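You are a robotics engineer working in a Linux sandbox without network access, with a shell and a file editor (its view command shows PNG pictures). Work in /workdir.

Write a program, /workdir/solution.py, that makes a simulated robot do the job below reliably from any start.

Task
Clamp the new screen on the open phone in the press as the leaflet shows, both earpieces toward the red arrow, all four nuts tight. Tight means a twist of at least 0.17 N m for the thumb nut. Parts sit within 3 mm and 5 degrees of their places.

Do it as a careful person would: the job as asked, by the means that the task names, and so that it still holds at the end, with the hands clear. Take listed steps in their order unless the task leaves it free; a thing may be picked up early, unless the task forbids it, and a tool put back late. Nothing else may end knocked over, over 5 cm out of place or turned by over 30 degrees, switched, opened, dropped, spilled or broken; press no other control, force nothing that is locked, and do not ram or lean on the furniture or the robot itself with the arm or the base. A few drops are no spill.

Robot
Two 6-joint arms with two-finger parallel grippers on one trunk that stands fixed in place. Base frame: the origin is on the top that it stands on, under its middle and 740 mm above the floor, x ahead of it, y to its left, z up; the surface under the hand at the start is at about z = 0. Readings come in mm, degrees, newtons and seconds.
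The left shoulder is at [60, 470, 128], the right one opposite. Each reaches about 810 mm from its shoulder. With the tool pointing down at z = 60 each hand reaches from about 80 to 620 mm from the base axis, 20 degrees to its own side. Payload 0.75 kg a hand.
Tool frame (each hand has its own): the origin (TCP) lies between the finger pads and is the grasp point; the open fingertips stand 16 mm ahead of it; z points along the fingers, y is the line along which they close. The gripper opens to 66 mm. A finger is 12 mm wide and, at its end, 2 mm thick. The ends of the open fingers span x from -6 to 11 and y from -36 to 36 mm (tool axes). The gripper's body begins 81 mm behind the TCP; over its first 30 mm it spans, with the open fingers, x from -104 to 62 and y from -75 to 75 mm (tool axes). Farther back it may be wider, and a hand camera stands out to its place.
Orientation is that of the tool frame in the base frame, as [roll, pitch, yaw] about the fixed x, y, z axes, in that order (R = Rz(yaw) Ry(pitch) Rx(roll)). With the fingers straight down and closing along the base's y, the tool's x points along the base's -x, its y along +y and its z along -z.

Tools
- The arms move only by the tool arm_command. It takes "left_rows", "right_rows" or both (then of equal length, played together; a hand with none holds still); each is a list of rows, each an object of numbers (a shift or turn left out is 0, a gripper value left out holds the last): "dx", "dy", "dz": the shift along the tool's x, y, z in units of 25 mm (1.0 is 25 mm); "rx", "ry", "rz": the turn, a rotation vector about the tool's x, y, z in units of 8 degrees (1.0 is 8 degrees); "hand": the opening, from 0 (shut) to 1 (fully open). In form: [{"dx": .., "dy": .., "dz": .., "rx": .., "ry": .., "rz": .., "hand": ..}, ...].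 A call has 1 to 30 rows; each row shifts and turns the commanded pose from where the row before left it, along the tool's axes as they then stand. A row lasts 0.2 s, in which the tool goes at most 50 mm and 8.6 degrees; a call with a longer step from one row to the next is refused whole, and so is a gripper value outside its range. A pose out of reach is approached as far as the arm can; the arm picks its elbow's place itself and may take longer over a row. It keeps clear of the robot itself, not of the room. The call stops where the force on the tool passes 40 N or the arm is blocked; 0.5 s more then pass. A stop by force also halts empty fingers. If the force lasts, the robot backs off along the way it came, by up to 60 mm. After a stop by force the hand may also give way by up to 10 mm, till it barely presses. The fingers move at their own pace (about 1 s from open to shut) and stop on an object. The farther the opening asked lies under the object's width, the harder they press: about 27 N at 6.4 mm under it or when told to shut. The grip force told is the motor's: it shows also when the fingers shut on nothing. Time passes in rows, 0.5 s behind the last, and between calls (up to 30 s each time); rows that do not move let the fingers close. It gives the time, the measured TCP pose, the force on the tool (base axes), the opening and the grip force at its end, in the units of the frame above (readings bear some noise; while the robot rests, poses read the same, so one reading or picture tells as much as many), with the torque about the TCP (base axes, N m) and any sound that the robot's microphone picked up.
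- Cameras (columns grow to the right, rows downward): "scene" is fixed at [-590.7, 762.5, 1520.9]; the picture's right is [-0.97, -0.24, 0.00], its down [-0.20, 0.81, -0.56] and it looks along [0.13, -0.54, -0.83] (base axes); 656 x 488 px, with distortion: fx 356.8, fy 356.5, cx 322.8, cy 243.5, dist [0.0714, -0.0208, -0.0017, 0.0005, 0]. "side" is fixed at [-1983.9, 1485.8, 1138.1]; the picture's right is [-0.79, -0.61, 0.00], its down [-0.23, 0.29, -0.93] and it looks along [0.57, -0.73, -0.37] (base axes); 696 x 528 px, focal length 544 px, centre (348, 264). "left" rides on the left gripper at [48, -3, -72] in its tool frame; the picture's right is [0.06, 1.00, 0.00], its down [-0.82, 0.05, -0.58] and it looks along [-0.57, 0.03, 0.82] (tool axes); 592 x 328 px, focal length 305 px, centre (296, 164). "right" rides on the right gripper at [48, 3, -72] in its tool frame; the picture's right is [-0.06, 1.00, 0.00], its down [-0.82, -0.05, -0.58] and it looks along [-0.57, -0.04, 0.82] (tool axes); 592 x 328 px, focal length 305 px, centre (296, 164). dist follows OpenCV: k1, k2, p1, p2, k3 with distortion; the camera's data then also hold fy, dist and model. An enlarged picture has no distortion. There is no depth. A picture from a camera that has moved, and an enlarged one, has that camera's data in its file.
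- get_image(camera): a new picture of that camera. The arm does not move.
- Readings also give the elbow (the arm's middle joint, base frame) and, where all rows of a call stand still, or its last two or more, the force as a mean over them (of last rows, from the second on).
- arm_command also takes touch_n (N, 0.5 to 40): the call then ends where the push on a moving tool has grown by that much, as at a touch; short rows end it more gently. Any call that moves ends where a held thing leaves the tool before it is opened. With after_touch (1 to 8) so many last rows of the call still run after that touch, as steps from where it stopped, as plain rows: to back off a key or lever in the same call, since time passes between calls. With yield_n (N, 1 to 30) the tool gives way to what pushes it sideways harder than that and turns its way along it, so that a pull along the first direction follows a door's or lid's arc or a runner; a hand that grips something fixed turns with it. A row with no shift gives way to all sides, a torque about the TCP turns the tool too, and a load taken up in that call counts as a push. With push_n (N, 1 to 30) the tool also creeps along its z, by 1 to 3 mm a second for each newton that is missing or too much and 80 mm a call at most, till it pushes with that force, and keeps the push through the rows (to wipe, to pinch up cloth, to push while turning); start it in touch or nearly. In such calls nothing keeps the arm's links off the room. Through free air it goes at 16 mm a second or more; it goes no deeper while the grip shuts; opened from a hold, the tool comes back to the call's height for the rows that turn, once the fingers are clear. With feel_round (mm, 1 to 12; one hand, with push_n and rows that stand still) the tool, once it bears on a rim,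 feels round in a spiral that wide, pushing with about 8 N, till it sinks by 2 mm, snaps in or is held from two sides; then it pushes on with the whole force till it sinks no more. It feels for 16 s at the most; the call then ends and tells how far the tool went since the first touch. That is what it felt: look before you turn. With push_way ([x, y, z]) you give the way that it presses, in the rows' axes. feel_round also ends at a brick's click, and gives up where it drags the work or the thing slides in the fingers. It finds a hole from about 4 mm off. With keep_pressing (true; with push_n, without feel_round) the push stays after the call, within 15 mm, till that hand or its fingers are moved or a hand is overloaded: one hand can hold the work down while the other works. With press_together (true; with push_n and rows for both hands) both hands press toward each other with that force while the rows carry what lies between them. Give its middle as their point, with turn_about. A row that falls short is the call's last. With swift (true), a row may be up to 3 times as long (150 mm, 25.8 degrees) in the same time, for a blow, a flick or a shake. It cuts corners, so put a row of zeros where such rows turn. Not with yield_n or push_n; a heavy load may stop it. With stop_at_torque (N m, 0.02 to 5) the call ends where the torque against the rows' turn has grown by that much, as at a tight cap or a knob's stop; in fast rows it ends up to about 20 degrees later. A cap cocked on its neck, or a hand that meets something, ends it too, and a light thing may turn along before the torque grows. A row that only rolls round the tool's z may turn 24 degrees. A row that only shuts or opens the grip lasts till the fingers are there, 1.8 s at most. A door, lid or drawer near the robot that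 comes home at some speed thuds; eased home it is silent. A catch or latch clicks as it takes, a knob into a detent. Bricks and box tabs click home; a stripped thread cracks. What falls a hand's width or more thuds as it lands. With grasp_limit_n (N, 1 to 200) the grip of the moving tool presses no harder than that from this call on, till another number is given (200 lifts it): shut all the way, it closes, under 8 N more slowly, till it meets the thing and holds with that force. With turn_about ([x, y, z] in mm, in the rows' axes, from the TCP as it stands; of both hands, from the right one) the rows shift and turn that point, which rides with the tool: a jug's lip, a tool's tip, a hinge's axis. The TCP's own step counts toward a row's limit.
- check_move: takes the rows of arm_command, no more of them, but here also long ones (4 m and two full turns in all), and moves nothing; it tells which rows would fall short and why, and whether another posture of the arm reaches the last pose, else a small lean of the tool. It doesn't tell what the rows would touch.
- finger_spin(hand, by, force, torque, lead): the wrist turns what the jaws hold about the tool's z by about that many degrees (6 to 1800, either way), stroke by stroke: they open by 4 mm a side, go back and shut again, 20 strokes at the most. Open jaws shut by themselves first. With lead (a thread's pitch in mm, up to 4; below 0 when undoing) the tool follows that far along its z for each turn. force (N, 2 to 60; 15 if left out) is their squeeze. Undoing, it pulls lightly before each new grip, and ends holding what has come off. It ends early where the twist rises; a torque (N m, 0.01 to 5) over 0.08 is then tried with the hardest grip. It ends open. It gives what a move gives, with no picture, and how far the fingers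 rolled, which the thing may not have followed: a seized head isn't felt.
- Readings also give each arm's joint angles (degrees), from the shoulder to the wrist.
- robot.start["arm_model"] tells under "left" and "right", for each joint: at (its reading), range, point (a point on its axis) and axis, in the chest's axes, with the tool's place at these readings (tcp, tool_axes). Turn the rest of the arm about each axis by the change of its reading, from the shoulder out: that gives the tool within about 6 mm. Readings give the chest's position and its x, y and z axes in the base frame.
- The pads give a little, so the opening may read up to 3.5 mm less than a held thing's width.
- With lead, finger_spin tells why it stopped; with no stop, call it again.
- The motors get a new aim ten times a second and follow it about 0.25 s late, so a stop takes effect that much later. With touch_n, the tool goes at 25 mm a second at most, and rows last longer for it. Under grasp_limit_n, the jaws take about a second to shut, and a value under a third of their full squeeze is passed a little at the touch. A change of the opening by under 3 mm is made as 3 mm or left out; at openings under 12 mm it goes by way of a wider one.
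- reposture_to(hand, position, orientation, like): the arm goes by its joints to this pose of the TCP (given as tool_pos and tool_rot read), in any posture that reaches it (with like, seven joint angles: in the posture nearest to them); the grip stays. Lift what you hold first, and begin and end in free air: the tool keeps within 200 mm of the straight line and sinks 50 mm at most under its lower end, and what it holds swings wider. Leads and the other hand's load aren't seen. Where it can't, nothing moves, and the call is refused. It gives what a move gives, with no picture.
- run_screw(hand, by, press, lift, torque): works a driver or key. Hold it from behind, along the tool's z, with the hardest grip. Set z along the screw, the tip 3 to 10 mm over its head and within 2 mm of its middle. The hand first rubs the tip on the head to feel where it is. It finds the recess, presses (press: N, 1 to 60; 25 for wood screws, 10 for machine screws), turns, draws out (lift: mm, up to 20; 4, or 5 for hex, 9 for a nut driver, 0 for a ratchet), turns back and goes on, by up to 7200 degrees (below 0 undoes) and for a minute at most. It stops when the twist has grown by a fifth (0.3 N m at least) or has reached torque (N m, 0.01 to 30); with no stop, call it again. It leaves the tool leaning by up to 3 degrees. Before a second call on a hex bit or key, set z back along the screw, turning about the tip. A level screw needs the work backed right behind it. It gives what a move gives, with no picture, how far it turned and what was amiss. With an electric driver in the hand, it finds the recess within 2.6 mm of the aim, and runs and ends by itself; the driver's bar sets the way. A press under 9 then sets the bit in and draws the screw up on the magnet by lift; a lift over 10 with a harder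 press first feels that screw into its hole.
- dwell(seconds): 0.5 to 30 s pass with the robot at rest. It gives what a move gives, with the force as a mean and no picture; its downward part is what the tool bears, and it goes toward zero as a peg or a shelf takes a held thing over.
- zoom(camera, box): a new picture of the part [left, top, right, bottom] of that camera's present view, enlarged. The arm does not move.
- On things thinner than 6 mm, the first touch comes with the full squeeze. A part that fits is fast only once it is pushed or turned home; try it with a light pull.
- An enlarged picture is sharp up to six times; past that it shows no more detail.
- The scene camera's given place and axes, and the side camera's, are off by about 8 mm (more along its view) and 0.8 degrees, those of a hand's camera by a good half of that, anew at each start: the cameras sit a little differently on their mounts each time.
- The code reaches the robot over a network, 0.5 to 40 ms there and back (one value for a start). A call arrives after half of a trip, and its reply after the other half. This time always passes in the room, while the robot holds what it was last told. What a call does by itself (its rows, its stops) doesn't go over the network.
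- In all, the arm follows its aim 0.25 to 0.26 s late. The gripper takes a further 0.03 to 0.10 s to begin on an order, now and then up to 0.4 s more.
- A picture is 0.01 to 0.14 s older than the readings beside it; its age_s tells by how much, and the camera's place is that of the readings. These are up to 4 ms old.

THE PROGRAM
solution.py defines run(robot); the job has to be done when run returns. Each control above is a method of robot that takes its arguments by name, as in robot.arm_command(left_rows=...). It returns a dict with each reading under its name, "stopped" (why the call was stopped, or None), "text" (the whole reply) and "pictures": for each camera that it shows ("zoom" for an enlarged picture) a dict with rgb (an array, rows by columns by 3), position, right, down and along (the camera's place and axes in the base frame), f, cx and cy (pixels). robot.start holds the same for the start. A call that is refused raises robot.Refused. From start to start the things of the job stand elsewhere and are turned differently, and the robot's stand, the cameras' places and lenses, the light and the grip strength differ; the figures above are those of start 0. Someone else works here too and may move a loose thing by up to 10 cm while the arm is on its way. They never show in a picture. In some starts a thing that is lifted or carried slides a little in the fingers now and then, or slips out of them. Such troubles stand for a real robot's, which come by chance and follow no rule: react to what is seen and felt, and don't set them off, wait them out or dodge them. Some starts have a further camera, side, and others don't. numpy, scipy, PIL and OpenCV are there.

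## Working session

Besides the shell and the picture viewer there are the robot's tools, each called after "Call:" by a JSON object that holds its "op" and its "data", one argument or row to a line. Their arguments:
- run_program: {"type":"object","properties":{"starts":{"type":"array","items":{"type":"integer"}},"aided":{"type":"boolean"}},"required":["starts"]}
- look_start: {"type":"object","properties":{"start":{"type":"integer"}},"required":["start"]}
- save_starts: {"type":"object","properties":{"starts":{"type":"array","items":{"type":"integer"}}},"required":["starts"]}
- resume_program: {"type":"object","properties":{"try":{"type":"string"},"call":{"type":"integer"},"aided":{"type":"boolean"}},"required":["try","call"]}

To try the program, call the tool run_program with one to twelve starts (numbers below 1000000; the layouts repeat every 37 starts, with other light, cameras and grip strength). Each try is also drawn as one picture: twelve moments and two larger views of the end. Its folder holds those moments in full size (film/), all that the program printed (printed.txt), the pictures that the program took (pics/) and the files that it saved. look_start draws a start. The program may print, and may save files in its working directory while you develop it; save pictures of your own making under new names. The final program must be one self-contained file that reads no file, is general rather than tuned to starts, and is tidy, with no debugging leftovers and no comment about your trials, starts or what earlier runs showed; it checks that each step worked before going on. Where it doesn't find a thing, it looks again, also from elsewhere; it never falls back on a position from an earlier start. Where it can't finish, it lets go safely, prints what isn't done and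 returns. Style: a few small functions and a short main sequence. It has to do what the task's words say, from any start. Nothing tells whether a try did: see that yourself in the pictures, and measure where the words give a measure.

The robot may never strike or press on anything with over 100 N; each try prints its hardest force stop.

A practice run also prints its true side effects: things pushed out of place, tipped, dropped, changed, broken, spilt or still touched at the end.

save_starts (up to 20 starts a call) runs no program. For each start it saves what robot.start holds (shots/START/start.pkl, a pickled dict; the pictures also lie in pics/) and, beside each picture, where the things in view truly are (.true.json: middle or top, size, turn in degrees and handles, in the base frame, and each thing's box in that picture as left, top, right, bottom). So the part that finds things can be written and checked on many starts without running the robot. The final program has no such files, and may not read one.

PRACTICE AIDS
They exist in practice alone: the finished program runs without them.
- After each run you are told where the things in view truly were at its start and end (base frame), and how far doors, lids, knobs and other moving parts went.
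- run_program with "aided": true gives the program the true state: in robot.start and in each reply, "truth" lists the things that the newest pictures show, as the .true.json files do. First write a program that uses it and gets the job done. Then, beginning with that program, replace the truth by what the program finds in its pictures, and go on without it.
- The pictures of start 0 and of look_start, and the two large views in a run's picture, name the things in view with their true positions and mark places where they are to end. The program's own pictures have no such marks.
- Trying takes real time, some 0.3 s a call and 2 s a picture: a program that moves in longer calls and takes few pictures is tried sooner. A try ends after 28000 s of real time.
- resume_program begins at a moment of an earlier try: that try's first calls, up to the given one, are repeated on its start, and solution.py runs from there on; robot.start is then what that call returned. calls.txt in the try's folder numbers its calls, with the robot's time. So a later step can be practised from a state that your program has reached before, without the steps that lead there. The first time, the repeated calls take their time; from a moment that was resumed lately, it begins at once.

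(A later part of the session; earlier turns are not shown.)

```bash
cd /workdir/dev; cat src/60_bench.py src/65_stock.py src/66_survey.py
```

```text
# ---------------------------------------------------------------- planning

CRUISE = 100  # nothing that travels hangs lower than this
PITCHES = (0, -8, 8, -16, 16, -24, 24, -32, 32, -45, 45, -55, 55)


Move = collections.namedtuple('Move', 'arm grip opening target')


def grip_of(kind, pitch, bite, shift=0):
    """The tool's pose in the frame of a thing that it grips."""
    middle = 0 if kind is NUT and not pitch else PAD_MIDDLE
    return flat(shift, 0, -kind.hold) @ DOWN @ pose(turn=(0, pitch, 0)) @ flat(-middle, 0, bite - TIP)


class Bench:
    """The arms and all that stands around them."""

    def __init__(self, robot):
        self.robot = robot
        self.arms = [Arm(robot, side) for side in ('right', 'left')]
        self.press, self.studs, self.things, self.surveys = None, [], [], 0
        self.hints, self.ghosts = [], []  # where parts may stand, and finds that a close look did not bear out
        self.fixtures = [Thing(TABLE, flat()), post(0, 0, 52, 50), post(0, 0, 36, 100), post(0, 0, 26, 600)]
        for arm in self.arms:
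            x, y, _ = arm.links.shoulder
            self.fixtures += [post(x, y, 109, 20), post(x, y, 67, 170)]
            arm.home = flat(x + 260, y, 230) @ DOWN

    def loose(self, kind):
        return [thing for thing in self.things if thing.kind is kind and not thing.seated]

    def missing(self, kind):
        return kind.count - sum(thing.kind is kind for thing in self.things)

    def nearest(self, frame):
        return min(self.arms, key=lambda arm: norm(arm.links.shoulder - frame[:3, 3]))

    def vacant(self, place, kind=NUT):
        return not any(thing.kind is kind and thing.seated and apart(thing.pose, place) < 5 for thing in self.things)

    def tall(self):
        return [thing for thing in self.obstacles() if thing.kind is not TABLE and thing.points()[:, 2].max() > CRUISE - 10]

    def obstacles(self, but=None):
        return [thing for thing in self.fixtures + self.things if thing is not but and not any(thing is arm.load for arm in self.arms)]

    def strain(self, arm, tools):
        """How awkward poses are for an arm (infinite out of reach)."""
        q = arm.joints_for(tools)
        tilt = np.degrees(np.arccos(np.clip(-tools[..., 2, 2], -1, 1)))
        cost = tilt / 8 + abs(q[..., 5]) / 90 + np.maximum(50 - q[..., 2], 0) / 12
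        return np.where(arm.reaches(tools) & (tilt < 60) & (abs(tools[..., 2, 1]) < .3), cost, np.inf)

    def best_pose(self, arm, tools, lift, opening, obstacles):
        """Cost and index of the best among poses that the hand comes down to from lift mm above."""
        costs = np.maximum(self.strain(arm, tools), self.strain(arm, raised(tools, lift)))
        points, best = hand_points(opening), (np.inf, 0)
        for index in np.argsort(costs):
            if costs[index] >= best[0]:
                break
            hand = apply(tools[index], points)
            if clearance(hand, obstacles) > .7:
                best = min(best, (costs[index] + max(7 - clearance(hand + 6 * UP, obstacles), 0) / 2, index))
        return best

    def plan(self, thing, targets, lift, arms, upright=False):
        """The best move that carries a thing to one of these targets, or None.  upright: with the tool along its z."""
        kind, obstacles, width, best = thing.kind, self.obstacles(thing), thing.kind.size[1], (np.inf, None)
        lean = max(lean_of(thing.pose), lean_of(targets[0]))
        pitches = [0] if upright else PITCHES if lean < 15 else sorted(range(-174, 181, 6), key=abs)
        shifts = (0, 12, -12, 24, -24) if kind.size[0] > 50 else [0]
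        sets = [kind.turns] if len(kind.turns) > 1 else [kind.turns, kind.turns @ flat(yaw=180)]
        for shallow, gap, shift, pitch, arm, turns in itertools.product((0, 1.5, 3, 5, 8, 11), (6, 3.5), shifts, pitches, arms, sets):
            cost = abs(shift) / 5 + shallow / 3 + (6 - gap) / 3
            if cost + (abs(pitch) / 4 if lean < 15 else 0) >= best[0] or shallow > kind.bite + 2.5:
                continue
            grip, opening = grip_of(kind, pitch, kind.bite - shallow, shift), min(width + 2 * gap, FULL_OPENING)
            places = (targets[:, None] @ turns).reshape(-1, 4, 4)
            if cost + self.strain(arm, places @ grip).min() >= best[0]:
                continue
            take, i = self.best_pose(arm, thing.pose @ turns @ grip, min(lift, 15), opening, obstacles)
            if cost + take < best[0]:
                put, j = self.best_pose(arm, places @ grip, lift, width + 6, obstacles)
                if cost + take + put < best[0]:
                    best = cost + take + put, Move(arm, turns[i] @ grip, opening, places[j] @ inv(turns[i]))
        return best[1]

    def plan_aside(self, thing, arms):
        """The best move that sets a thing down in a free place near the press, as upright as it can, or None."""
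        kind, spots = thing.kind, lattice((110, -420, 10), (410, 300, 10), 20)[::2]
        room = np.min([other.distance(spots) for other in self.obstacles(thing) if other.kind is not TABLE], 0)
        spots = spots[(room > norm(kind.size[:2]) / 2 + 22) & (norm(spots - thing.middle, axis=1) > 35)] * [1, 1, 0]
        shoulder = self.nearest(next((stud for stud in self.studs if self.vacant(stud)), self.press) if kind is NUT else self.press).links.shoulder
        spots = spots[np.argsort(np.maximum(norm(spots - shoulder, axis=1), 500) + norm(spots - thing.middle, axis=1) / 4)]
        roll = 90 if lean_of(thing.pose) > 115 else 0
        height = (kind.size[1] - .8 if roll else kind.size[2]) / 2
        for batch in np.array_split(spots[:80], 8):
            targets = [pose(spot + height * UP) @ kind.lying(roll, yaw) @ kind.turns[0]
                       for spot in batch for yaw in range(0, 360 if roll else 180 if kind.size[0] > 50 else 1, 30)]
            move = targets and self.plan(thing, np.array(targets), 15, arms)
            if move:
                return move

    # ------------------------------------------------------------ moving about

    def outline(self, arm, opening=None):
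        """Points of the hand and its load, in the tool's frame."""
        points = hand_points(max(opening or 0, arm.opening))
        return np.vstack([points, Thing(arm.load.kind, arm.hold).points()]) if arm.load else points

    def travel(self, arm, goal, opening=None):
        """Go up, across and down to a pose; the other arm makes room first."""
        for other in self.arms:
            if other is not arm and apart(other.tool, other.home) > 30:
                self.cross(other, other.home)
        self.cross(arm, goal, opening)

    def cross(self, arm, goal, opening=None):
        points, tall = self.outline(arm, opening), self.tall()
        start, end = (arm.leaned(raised(tool, max(CRUISE - apply(tool, points)[:, 2].min(), 0))) for tool in (arm.tool, goal))
        if start[2, 3] > arm.tool[2, 3] + 3:
            arm.glide(start, 20)
        hubs = [pose(arm.links.shoulder * [1, .55, 0] + [190, 0, max(tool[2, 3], 160)] - tool[:3, 3]) @ tool for tool in (start, end)]
        courses = [sum((arm.course(a, b) for a, b in zip(stops, stops[1:])), [])
                   for stops in ([start, end], [start, hubs[0], end], [start, hubs[1], end], [start, *hubs, end])]
        rooms = [min(clearance(apply(arm.tool_at(q), points), tall) for q in course) for course in courses[:1]]
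        if rooms[0] < 15:
            rooms += [min(clearance(apply(arm.tool_at(q), points), tall) for q in course) - 3 for course in courses[1:]]
            log('   rooms', np.array(rooms))
        if not (arm.follow(courses[np.argmax(rooms)], opening) and (end is goal or arm.glide(goal, 15))):
            raise Trouble('the %s arm was stopped on its way' % arm.side)

    def vantages(self, arm, point, distance=190):
        cases = itertools.product(range(-150, 151, 30), (0, -15, 15, -30), (0,))
        tools = np.array([vantage(arm, point, bearing(arm, point) + yaw, pitch, roll, distance) for yaw, pitch, roll in cases])
        points, obstacles = self.outline(arm, FULL_OPENING), self.obstacles()
        return np.array([tool for tool in tools[arm.reaches(tools)] if clearance(apply(tool, points), obstacles) > 10])


# ---------------------------------------------------------------- taking stock

LEVELS = [((10, 21), (3, 3, .7, .3, .3, 3), True),  # chart heights and doubt for parts that rest level,
          (range(10, 90, 11), (4, 4, 4, 8, 8, 4), False)]  # and for those that lean or have fallen


def best_views(bench, views, point):
    """The three views that show a point best."""
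    sharp, tall = np.array([sharpness(view, point[None])[0] for view in views]), bench.tall()
    seeing = (views[i] for i in np.argsort(-sharp) if sharp[i])
    return list(itertools.islice((view for view in seeing if clearance(np.linspace(point, view.pose[:3, 3], 40), tall) > 0), 3))


def block(views, thing, others, within=60):
    """Tell the views what may hide a part of this thing."""
    near = [other for other in others if other.kind is not TABLE and other.distance(thing.points()).min() < within]
    for view in views:
        view.blockers = near


def overlaps(thing, others, depth):
    """Whether a thing reaches this deep into another one, or another's middle lies in it."""
    points = thing.points(-thing.kind.radius / 3)
    return any(other.distance(points).min() < -depth or thing.distance(other.middle) < 0
               or other.distance(thing.middle) < 1 for other in others)


def examine(bench, thing, guesses, views, doubt):
    """The best fit of a thing's shape from these guesses."""
    block(views, thing, [other for other in bench.obstacles(thing) if other.kind is not STUD or thing.kind is not NUT], 40)
    return max((Fit(thing.kind.shape, guess, views, doubt) for guess in guesses), key=lambda fit: fit.merit)


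def support(things, point):
    """The height of the topmost of these things at a place."""
    return max(TRAY_RESTS if thing.kind is TRAY else thing.pose[2, 3] for thing in things
               if thing.distance(np.r_[point[:2], thing.pose[2, 3]]) < 3)


def admit(bench, kind, candidates, views, doubt, solid):
    """Add the best of some candidates, pairs of score and pose, to the things that are known."""
    rated = []
    for score, frame in candidates:
        seeing = best_views(bench, views, Thing(kind, frame).middle)
        if seeing:
            fit = examine(bench, Thing(kind, frame), [frame, frame @ flat(yaw=180)][:1 + (len(kind.turns) == 1)], seeing, doubt)
            doubts = sum(ghost.kind is kind and apart(ghost.pose, fit.pose) < 10 for ghost in bench.ghosts)
            rated.append((score + fit.merit - .2 * doubts, Thing(kind, fit.pose), score))
        if len(rated) > 2 * kind.count + 3:
            break
    for rating, thing, score in sorted(rated, key=lambda pair: -pair[0]):
        log('   candidate', kind.name, thing.pose[:3, 3].round(), round(lean_of(thing.pose)), round(rating, 2), round(score, 2), overlaps(thing, solid + bench.things, 3))
        if bench.missing(kind) and rating > (1.1 if kind is NUT else 1.25) and not overlaps(thing, solid + bench.things, 3):
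            bench.things.append(thing)


def candidates(bench, kind, charts, resting):
    """The likeliest free places in some charts."""
    height = kind.size.min()
    lying = flat(z=-height / 2) @ kind.lying(90 if kind is PIN else 0)
    sweep = 1 if kind is NUT else 360 / min(len(kind.turns), 2)
    spots = [spot for chart in charts for spot in chart.spots(placed(kind.shape, lying), sweep, 50)]
    grounds = bench.fixtures + [thing for thing in bench.things if thing.seated or kind is NUT]
    for score, frame in sorted(spots, key=lambda spot: -spot[0]):
        drop = frame[2, 3] - height - support(grounds, frame[:3, 3]) if resting else 0
        frame = raised(frame, -drop) @ lying
        if abs(drop) < 9 and not overlaps(Thing(kind, frame), bench.obstacles(), 4):
            yield score, frame


def take_stock(bench, views):
    """Find the loose parts: first where they were last known, then all over the bench."""
    known = [(.55, thing) for thing in bench.things if not thing.seated] + [(.75, thing) for thing in bench.hints]
    bench.things = [thing for thing in bench.things if thing.seated]
    chart = functools.cache(lambda height: Chart(views, height))
    for kind in PARTS:
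        admit(bench, kind, [(score, thing.pose) for score, thing in known if thing.kind is kind], views, (2, 2, 1, .5, .5, 3), [])
    for (heights, doubt, resting), kind in itertools.product(LEVELS, PARTS):
        if bench.missing(kind):
            admit(bench, kind, candidates(bench, kind, map(chart, heights), resting), views, doubt, bench.fixtures)
    log('STOCK', [(t.kind.name[-4:], *t.middle.round().astype(int).tolist(), round(lean_of(t.pose))) for t in bench.things if not t.seated and t.kind is not PIN], 'missing', [k.name for k in PARTS if bench.missing(k)])
    DATA.append(('stock', [pack(v) for v in views] if bench.surveys > 1 else None, [(t.kind.name, t.pose, t.seated) for t in bench.things]))


def find_fixtures(views, known):
    """The leaflet, the tray and the rack."""
    chart, found = Chart(views, 10), []
    for kind, shape, sweep in ((LEAFLET, LEAFLET_FOOT, 360), (TRAY, TRAY.shape, 180), (RACK, RACK.shape, 180)):
        spot = next(spot for _, spot in chart.spots(shape, sweep, 50) if clearance(spot[None, :3, 3], known + found) > 5)
        fit = Fit(shape, spot, views, (4, 4, 4, .1, .1, 2))
        log('  fixture', kind.name, twist(inv(known[0].pose) @ fit.pose).round(), round(fit.merit, 2))
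        if fit.merit < .3:
            raise Trouble('the %s is not to be seen' % kind.name)
        frame = flat(*fit.pose[:2, 3], kind.size[2], yaw_of(fit.pose))
        found.append(Thing(kind, frame @ LEAFLET_SLOPE if kind is LEAFLET else frame))
    return found


# ---------------------------------------------------------------- looking around

SURVEY_SHIFTS = np.array([[0, 0, 0], [-35, -70, 0], [25, 70, 0], [-60, 50, -20], [20, -30, -20]])


def look_around(bench):
    """Pictures of the whole bench: each hand rolls its camera round above one half, each time from elsewhere."""
    views, shift = [], SURVEY_SHIFTS[bench.surveys % len(SURVEY_SHIFTS)]
    bench.surveys += 1
    for arm in bench.arms:
        side = np.sign(arm.links.shoulder[1])
        place = np.array([270, 220 * side - 50, 240]) + shift
        for yaw in (150, 90, 30, -30, -90, -150):
            bench.travel(arm, flat(*place, bearing(arm, place) - side * yaw) @ DOWN, FULL_OPENING)
            views.append(arm.picture())
    return views


def search_press(views):
    """The press's pose as the best of these views shows it, or None."""
    fits = [sight(press_shape, spot @ flat(yaw=yaw), view, (12, 12, 8, 3, 3, 3))[0] for view in views
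            for _, spot in Chart([view], PRESS_TOP).spots(press_shape, 360, 2) for yaw in (0, 180)]
    best = max(fits, key=lambda fit: fit.count * fit.match)
    return best.pose if best.match > .7 and best.count > 60 else None


def calibrate_on_press(bench, press, survey):
    """Look at the press from many sides with each hand, and calibrate by that; returns the press's pose."""
    views, fingers = {arm: [] for arm in bench.arms}, {}
    for arm in bench.arms[::-1]:
        for number, tool in enumerate(calibration_poses(arm, press)):
            if number:
                arm.glide(tool)
            else:
                bench.travel(arm, tool)
            views[arm].append(arm.picture())
        fingers[arm] = sight_fingers(views[arm] + [view for view in survey if view.arm is arm])
    for attempt in range(3):
        sightings = {arm: [seen for view in views[arm] for seen in [sight_press(view, press)] if seen] for arm in bench.arms}
        log('sightings', [len(seen) for seen in sightings.values()], [f is not None for f in fingers.values()])
        for arm in bench.arms:
            if len(sightings[arm]) < 3:
                finds = ((view, search_press([view])) for view in views[arm])
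                sightings[arm] = [seen for view, at in finds if at is not None for seen in [sight_press(view, at)] if seen]
        if min(map(len, sightings.values())) < (6 if attempt == 2 else 1):
            raise Trouble('the press is not seen well enough')
        press, close = calibrate(press, sightings, fingers), sum(views.values(), [])
        for view in close + survey:
            view.place()
        press = max(press, press @ flat(yaw=180), key=lambda at: Fit(press_shape, at, close, [.5] * 6, [3, 2], False).count)
    KEEP.update(sv=[pack(v) for v in survey], cv=[pack(v) for v in close], press=press, cal={a.side: (a.offsets, a.mount, a.base) for a in bench.arms})
    return press


def stud_frame(bench, top):
    """The top of a stud, leaned by the degree or two that the nearer arm needs to reach a nut on it."""
    frame = bench.nearest(top).leaned(pose(top[:3, 3] + 24 * UP) @ DOWN) @ inv(DOWN)
    frame[:3, 3] = top[:3, 3]
    return frame


def get_bearings(bench):
    """Find the press, calibrate the arms on it, and find all else."""
    survey = look_around(bench)
    rough = search_press(survey)
    if rough is None:
        raise Trouble('the press is not to be seen')
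    press = calibrate_on_press(bench, flat(*rough[:2, 3], PRESS_TOP, yaw_of(rough)), survey)
    fixtures = [Thing(PRESS, press)] + [Thing(STUD, press @ flat(*at, STUD_HEIGHT)) for at in STUDS]
    fixtures += find_fixtures(survey, fixtures)
    bench.press, bench.fixtures = press, bench.fixtures + fixtures
    bench.studs = [stud_frame(bench, thing.pose) for thing in fixtures if thing.kind is STUD]
    bench.hints = ([Thing(PIN, fixtures[-1].pose @ flat(*at)) for at in RACK_HOLES]
                   + [Thing(PIN, press @ flat(*at, PIN_HEIGHT)) for at in HOLES])
    take_stock(bench, survey)
    if any(map(bench.missing, PARTS)):
        take_stock(bench, survey + look_around(bench))
    return True
```

```bash
cd /workdir/dev; cat src/70_handling.py src/75_nuts.py src/80_job.py
```

```text
# ---------------------------------------------------------------- taking things up and setting them down

PADS = flat(PAD_MIDDLE, 0, 10)  # a held thing pivots about this point of the tool
NUDGES = [(0, 0), (0, 0), (.8, 0), (-.8, 0), (0, .8), (0, -.8), (1.2, 1.2), (-1.2, -1.2)]


def refit(bench, thing, views, shift, tilt, others=()):
    """Correct a thing's pose by these views; False if they do not show it there.  others: further guesses."""
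    doubt = (shift, shift, shift, tilt, tilt, 10 if thing.kind is NUT else tilt)
    fit = examine(bench, thing, [thing.pose, *others], views, doubt)
    log('  refit', thing.kind.name, twist(inv(thing.pose) @ fit.pose).round(1), 'z', fit.pose[2, 3].round(1), 'lean', round(lean_of(fit.pose)), round(fit.match, 2), round(fit.worst, 2), int(fit.count))
    DATA.append(('refit', thing.kind.name, thing.pose, fit.pose, doubt, [pack(view) for view in views], names(views[0].blockers), fit.merit))
    rivals = [other for other in bench.things if other is not thing]
    least = .35 if thing.kind is NUT and fit.pose[2, 3] > STUD_HEIGHT else .55  # little contrast against the press
    if fit.merit > least and fit.worst > least - .13 and not overlaps(Thing(thing.kind, fit.pose), rivals, 4):
        thing.pose = fit.pose
    return thing.pose is fit.pose


def identify(bench, thing, view):
    """Find out just how a thing lies that is known only roughly; False if it is not there."""
    kind, middle = thing.kind, pose(thing.middle)
    if kind is not NUT:
        return refit(bench, thing, [view], 4, 3) or refit(bench, thing, [view], 6, 10)
    flipped = middle @ kind.lying(180)
    if refit(bench, thing, [view], 3.5, 3, [middle @ kind.lying(), flipped]) and thing_matches(thing, view):
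        return True
    return refit(bench, thing, [view], 4, 12, [raised(middle, 4) @ kind.lying(roll, yaw)
                                               for roll in (30, 60, 90, 120, 150) for yaw in range(0, 360, 30)])


def thing_matches(thing, view):
    return Fit(thing.kind.shape, thing.pose, [view], [.1] * 6, [2], False).match > .78


def look_over(bench, arm, thing, tool):
    """Look closely at a thing and its neighbours, from near a pose of the tool; returns the view."""
    vantages = bench.vantages(arm, thing.middle)
    if not len(vantages):
        raise Trouble('the %s cannot be looked at' % thing.kind.name)
    nearness = abs(arm.joints_for(vantages) - arm.joints_for(tool)) @ [1, 1, 1, 1, 1, .5]
    for vantage_point in vantages[np.argsort(nearness)[[0, min(5, len(vantages) - 1)]]]:
        bench.travel(arm, vantage_point, FULL_OPENING)
        view = arm.close_up(thing.points(30))
        if identify(bench, thing, view):
            for other in bench.things:
                if other is not thing and not other.seated and other.kind is NUT and thing.distance(other.middle) < 35:
                    identify(bench, other, view)
            return view
    bench.ghosts.append(thing)
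    raise Trouble('the %s is not where it was' % thing.kind.name)


def check_grip(arm, kind):
    if not -4.5 < arm.opening - kind.size[1] < 2.5:
        raise Trouble('the fingers do not hold the %s' % kind.name)


def refit_hold(bench, arm):
    """Correct where the load sits in the fingers; returns how far it has pivoted."""
    kind, shape = arm.load.kind, arm.load.kind.shape
    check_grip(arm, kind)
    if kind in (BED, PAD):
        shape = slab_shape(RED if kind is BED else GREEN, arm.opening + .4)
    held = Thing(kind, arm.tool @ arm.hold)
    view = arm.close_up(held.points(6))
    block([view], held, bench.obstacles(), 20)
    for wide in (1, 3):
        doubt = np.array([2.5 * wide, .6, 1.5 * wide, 1, 5 * wide, 8 if kind is NUT else 1.5])
        fit = Fit(placed(shape, inv(PADS) @ arm.hold), view.tool @ PADS, [view], doubt)
        change = inv(view.tool @ PADS) @ fit.pose
        log('  hold', twist(change).round(1), round(fit.match, 2), int(fit.count), 'opening', arm.opening)
        DATA.append(('hold', kind.name, held.pose, fit.pose @ inv(PADS) @ arm.hold, None, [pack(view)], names(view.blockers), fit.merit))
        if fit.match > .6 and fit.count > 13:
            arm.hold = PADS @ change @ inv(PADS) @ arm.hold
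            return twist(change)[4]
    return 0


def pick_up(bench, thing, move, view):
    arm, kind = move.arm, thing.kind
    bench.travel(arm, arm.leaned(raised(thing.pose @ move.grip, 32)), move.opening)
    if not refit(bench, thing, [view, arm.close_up(thing.points(8))], 1.5, 1.5):
        raise Trouble('the %s is no longer where it was' % kind.name)
    tool = thing.pose @ move.grip
    arm.hover(raised(tool, min(thing.points()[:, 2].max() - apply(tool, TIP * UP)[2] + 4, 24)), .9)
    if not arm.sink(tool, 9):
        raise Trouble('the fingers do not get down beside the %s' % kind.name)
    arm.set_fingers(0)
    log('  shut', arm.opening, arm.tool[:3, 3] - tool[:3, 3], arm.reply[arm.side + '_finger_force'])
    check_grip(arm, kind)
    slip = twist(inv(arm.tool) @ tool) * [1, 0, 1, 0, 1, 0]
    arm.load, arm.hold = thing, pose(slip[:3], slip[3:]) @ inv(move.grip)
    arm.rise(15)


def lower_into(bench, arm, target, gates=()):
    """Bring the load down to its place.  gates: how high above that its underside enters something narrow."""
    kind, top, shift = arm.load.kind, max([*gates, 2]), np.zeros(3)
    foot = -kind.size[2] * UP
    bench.travel(arm, arm.leaned(raised(target @ inv(arm.hold), top + 13)))
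    for nudge in NUDGES:
        refit_hold(bench, arm)
        goal = pose(shift + [*nudge, 0]) @ target @ inv(arm.hold)
        if not arm.reaches(goal):
            break
        arm.hover(raised(goal, top + 3.5), .45 if gates else 1.5, apply(arm.hold, foot))
        for gate in gates:
            sunk, pivot = arm.sink(raised(goal, max(gate - 5, 0))), refit_hold(bench, arm)
            log('  gate', gate, sunk, apply(inv(target) @ arm.tool @ arm.hold, foot) - foot)
            if not sunk or abs(pivot) > 3:
                break
        else:
            arm.sink(raised(goal, -2))
            if arm.tool[2, 3] < goal[2, 3] + 3.5 or not gates:
                return
        if kind.size[0] > 100 and abs(pivot) > 3 and gate != top:
            shift = shift - np.sign(pivot) * 1.2 * unit(arm.tool[:3, 0] * [1, 1, 0])
        arm.rise(goal[2, 3] + top + 9 - arm.tool[2, 3])
    raise Trouble('the %s does not go into its place' % kind.name)


def let_go(arm):
    """Open the fingers and draw the hand clear."""
    if arm.load:
        arm.load.pose, arm.load = arm.tool @ arm.hold, None
    arm.set_fingers(arm.opening + 10)
    arm.rise(14)
    arm.glide(arm.leaned(raised(arm.tool, 38)), 15, FULL_OPENING)


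def put_aside(bench, thing):
    """Move a thing to a free place, where it is easy to take; False if it cannot be gripped."""
    move = bench.plan_aside(thing, bench.arms)
    if not move:
        return False
    log('ASIDE', thing.kind.name, move.arm.side, thing.middle.round(), round(lean_of(thing.pose)), move.arm.reply['clock'])
    view = look_over(bench, move.arm, thing, thing.pose @ move.grip)
    move = bench.plan_aside(thing, [move.arm])
    if move and not riders(bench, thing):
        log('  grip', twist(move.grip @ DOWN).round(), move.opening, 'to', twist(move.target).round())
        pick_up(bench, thing, move, view)
        lower_into(bench, move.arm, move.target)
        let_go(move.arm)
    return True


def neighbours(bench, thing, within):
    """The loose things near a thing, nearest first."""
    gaps = {other: thing.distance(other.points(-other.kind.radius / 4)).min() for other in bench.things
            if other is not thing and not other.seated}
    return sorted((other for other in gaps if gaps[other] < within), key=gaps.get)


def riders(bench, thing):
    """The things that lie on a thing or lean on it."""
    return [other for other in neighbours(bench, thing, 3.5) if apply(inv(thing.pose), other.middle)[2] > 1 and other.middle[2] > thing.middle[2] + 3]


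# ---------------------------------------------------------------- turning the nuts

THREAD_PITCH, NUT_OPENING = 1, 42
SNUG, TIGHT = .2, .27  # N m: where a fast stroke stops, and the reading that is past the twist asked for


def roll_range(bench, arm, nut):
    """Between which angles the last joint can roll, from where it is, with the hand above a nut."""
    low, high = arm.links.limits[:, 5] + [14, -10]
    q, points, tall = arm.joints_for(raised(arm.tool, nut.pose[2, 3] + 6 - arm.tool[2, 3])), hand_points(NUT_OPENING), bench.tall()
    blocked = [roll for roll in np.arange(low, high, 10) if clearance(apply(arm.tool_at(np.r_[q[:5], roll]), points), tall) < 5]
    return (max([low] + [roll + 10 for roll in blocked if roll < q[5]]),
            min([high] + [roll - 10 for roll in blocked if roll >= q[5]]))


def turn_nut(arm, nut, degrees, **limits):
    """False if the twist stopped the turn."""
    before = arm.q[5]
    free = arm.roll(degrees, **limits)
    turned = arm.q[5] - before
    nut.pose = nut.pose @ flat(z=-THREAD_PITCH * turned / 360, yaw=-turned)
    log('   turn %.0f' % turned, free, 'q6 %.0f' % arm.q[5], 'tq', arm.reply[arm.side + '_ft_torque'][2], 'op', arm.opening, (inv(nut.pose) @ arm.tool @ flat(z=6.4))[:3, 3].round(1), arm.reply[arm.side + '_contact_force'], arm.reply['clock'])
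    return free


def regrip(arm, nut, low):
    """Open the fingers, roll them back and shut them on two flats of the nut."""
    tools = nut.pose @ NUT.turns @ grip_of(NUT, 0, NUT.bite)
    rolls = arm.joints_for(tools)[:, 5]
    first = np.where(rolls > low, rolls, np.inf).argmin()
    arm.set_fingers(NUT_OPENING)
    arm.roll(rolls[first] - arm.q[5])
    arm.hover(tools[first], 1.1)
    arm.set_fingers(0)
    check_grip(arm, NUT)


def resists(arm, nut):
    """Turn a nut on in small steps; True once it bears the full twist over two of them."""
    twists = [0]
    while len(twists) < 11 and min(twists[-2:]) < TIGHT:
        turn_nut(arm, nut, 5)
        twists.append(arm.reply[arm.side + '_ft_torque'][2])
    return min(twists[-2:]) >= TIGHT


def look_at_nut(bench, arm, nut):
    """See how high a nut sits on its stud and how it is turned."""
    stud = min(bench.studs, key=lambda stud: apart(stud, nut.pose))
    if not (refit(bench, nut, [arm.close_up(nut.points(10))], 2, 1.5) and apart(nut.pose, stud) < 4):
        nut.seated = False
        raise Trouble('a nut is not on its stud')
    ray = arm.tool[:3] @ arm.mount[:, 3] - nut.pose[:3, 3]
    log('  nut', (nut.pose - stud)[:3, 3], 'yaw %.1f' % (yaw_of(nut.pose) % 30), 'ray', ray.round())
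    nut.pose = on_axis(stud, nut.pose)


def screw(bench, nut, strokes, tighten):
    """Turn a nut by some strokes, or till it is tight; returns how far it went, or None if it isn't tight."""
    move = bench.plan(nut, nut.pose[None], 4, bench.arms, True)
    if not move:
        raise Trouble('a nut is out of reach')
    arm = move.arm
    log('SCREW', arm.side, nut.pose[:3, 3].round(1), tighten, arm.reply['clock'])
    bench.travel(arm, arm.leaned(raised(nut.pose @ move.grip, 22)), NUT_OPENING)
    look_at_nut(bench, arm, nut)
    arm.glide(raised(nut.pose @ move.grip, 12), 5)
    (low, high), start, snug, travel = roll_range(bench, arm, nut), nut.pose[2, 3], tighten, None
    for _ in range(strokes):
        regrip(arm, nut, low)
        if snug and resists(arm, nut):
            travel = (start - nut.pose[2, 3]) / THREAD_PITCH * 360
            break
        snug = not turn_nut(arm, nut, high - arm.q[5], stop_at_torque=SNUG)
    let_go(arm)
    log('SCREWED', travel, low, high)
    look_at_nut(bench, arm, nut)
    return travel


def tighten_nuts(bench):
    """Tighten the nuts crosswise; True if none of them had any way left to go."""
    nuts = [thing for thing in bench.things if thing.kind is NUT and thing.seated]
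    places = [apply(inv(bench.press), nut.middle) for nut in nuts]
    order = sorted(range(len(nuts)), key=lambda i: (places[i][0] * places[i][1] > 0, places[i][0] > 0))
    travels = [screw(bench, nuts[i], 12, True) for i in order]
    return len(nuts) == NUT.count and all(travel is not None and travel < 45 for travel in travels)


# ---------------------------------------------------------------- the job

def assembly(press, studs):
    """The leaflet's steps: each kind of part with its places and its gates (see lower_into)."""
    steps, height = [(PIN, [press @ flat(*at, PIN_HEIGHT) for at in HOLES], [12])], 0
    for kind in (BED, PHONE, SCREEN, PAD, PLATE):
        steps.append((kind, [press @ flat(z=height + kind.size[2])], [STUD_HEIGHT - height, PIN_HEIGHT - height]))
        height += kind.size[2]
    steps.append((BAR, [press @ flat(x, 0, height + BAR.size[2], 90) for x, _ in STUDS[::2]], [STUD_HEIGHT - height]))
    steps.append((NUT, [stud @ flat(z=NUT.size[2] - 2.6) for stud in studs], [2.6]))
    return steps


def sits_at(thing, place):
    """Whether a thing is seen to sit in a place; if so, it counts as seated there."""
    kind = thing.kind
    errors = [twist(inv(place @ turn) @ thing.pose) for turn in kind.turns]
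    x, y, z, *tilt, yaw = min(errors, key=lambda error: abs(error[5]))
    log('  sits', kind.name, np.round([x, y, z, *tilt, yaw], 1))
    if kind in (PIN, NUT):
        thing.seated = np.hypot(x, y) < 3 and -9 < z < 3 and norm(tilt) < 7
    else:
        thing.seated = np.hypot(x, y) < 4 and abs(z) < 3.2 and norm([*tilt, yaw]) < 2.8
    if thing.seated:
        thing.pose = on_axis(place, thing.pose) if kind is NUT else place
    return thing.seated


def make_way(bench, thing):
    """Move what keeps a thing from being carried to its place: what lies on it, itself, or its neighbours."""
    if not any(put_aside(bench, other) for other in riders(bench, thing) or [thing] + neighbours(bench, thing, 40)):
        raise Trouble('the %s cannot be gripped' % thing.kind.name)


def install(bench, kind, places, gates):
    """Do the next thing toward filling these places; True once they are all filled."""
    free = np.array([place for place in places if bench.vacant(place, kind)])
    if not len(free):
        return True
    things = sorted(bench.loose(kind), key=lambda thing: (lean_of(thing.pose) > 15, apart(thing.pose, bench.press)))
    if not things:
        raise Trouble('a %s is not to be seen' % kind.name)
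    plan = functools.partial(bench.plan, targets=free, lift=gates[0] + 3.5, upright=kind is NUT)
    moves = ((thing, plan(thing, arms=bench.arms)) for thing in things if not riders(bench, thing))
    thing, move = next((pair for pair in moves if pair[1]), (things[0], None))
    if not move:
        return make_way(bench, thing)
    arm = move.arm
    log('PICK', kind.name, arm.side, arm.reply['clock'])
    view = look_over(bench, arm, thing, thing.pose @ move.grip)
    if sits_at(thing, min(free, key=lambda place: apart(place, thing.pose))) or riders(bench, thing):
        return False
    move = plan(thing, arms=[arm])
    if not move:
        return False
    log('  grip', twist(move.grip @ DOWN).round(), move.opening, arm.joints_for(thing.pose @ move.grip).round(), arm.joints_for(move.target @ move.grip).round())
    pick_up(bench, thing, move, view)
    lower_into(bench, arm, move.target, gates)
    if kind is NUT:
        thing.pose, arm.load = on_axis(move.target, arm.tool @ arm.hold), None
        turn_nut(arm, thing, roll_range(bench, arm, thing)[1] - arm.q[5], stop_at_torque=SNUG)
    let_go(arm)
    if not (refit(bench, thing, [arm.close_up(thing.points(10))], 2, 2)
            and sits_at(thing, min(free, key=lambda place: apart(place, thing.pose)))):
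        raise Trouble('the %s does not sit in its place' % kind.name)
    log('DONE', kind.name, arm.reply['clock'])
    if kind is NUT:
        screw(bench, thing, 4, False)


def clamp(bench, *step):
    return install(bench, *step) and tighten_nuts(bench)


def free_hands(bench):
    """Put back what a hand still holds, and take the hands clear."""
    for arm in bench.arms:
        arm.bias = np.zeros(6)
        thing, arm.load = arm.load, None
        arm.read(bench.robot.dwell(seconds=1))
        arm.sync()
        if thing and abs(arm.opening - thing.kind.size[1]) < 4.5:
            arm.load = thing
            with contextlib.suppress(Trouble):
                lower_into(bench, arm, thing.pose, [10] if thing.kind is PIN and lean_of(thing.pose) < 15 else [])
        elif thing:
            thing.pose = arm.tool @ arm.hold
        if apart(arm.tool, arm.home) > 30 or arm.opening < 60:
            let_go(arm)
            bench.cross(arm, arm.home, FULL_OPENING)


def persist(bench, step, *details):
    """Repeat a step until it is done; after any trouble, free the hands and take stock anew."""
    troubles = []
    for _ in range(30):
        try:
            if troubles and troubles[-1]:
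                free_hands(bench)
                if bench.press is not None:
                    take_stock(bench, look_around(bench))
                troubles.append(None)
            if step(bench, *details):
                return
        except Trouble as trouble:
            log('TROUBLE', trouble, max(arm.reply['clock'] for arm in bench.arms))
            troubles.append(trouble)
            if sum(map(bool, troubles)) > 7:
                raise
    raise Trouble('a step does not come to an end')


def run(robot):
    bench = Bench(robot)
    try:
        free_hands(bench)
        persist(bench, get_bearings)
        *stack, nuts = assembly(bench.press, bench.studs)
        for step in stack:
            persist(bench, install, *step)
        persist(bench, clamp, *nuts)
        log('FINISHED')
    except Trouble as trouble:
        seated = [thing.kind for thing in bench.things if thing.seated]
        left = [kind.name for kind in PARTS if seated.count(kind) < kind.count]
        print('Not done: %s, as %s.' % (', '.join(left + ['tightening the nuts']), trouble))
    except Exception:
        import traceback; log(traceback.format_exc()); print(traceback.format_exc()[-600:])
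    pickle.dump(dict(KEEP, start={k: (v if k != 'pictures' else {c: {x: y for x, y in p.items() if x != 'rgb'} for c, p in v.items()}) for k, v in robot.start.items()}, data=DATA, fixtures=names(bench.fixtures)), open('log.pkl', 'wb'))
    with contextlib.suppress(Trouble):
        free_hands(bench)
```

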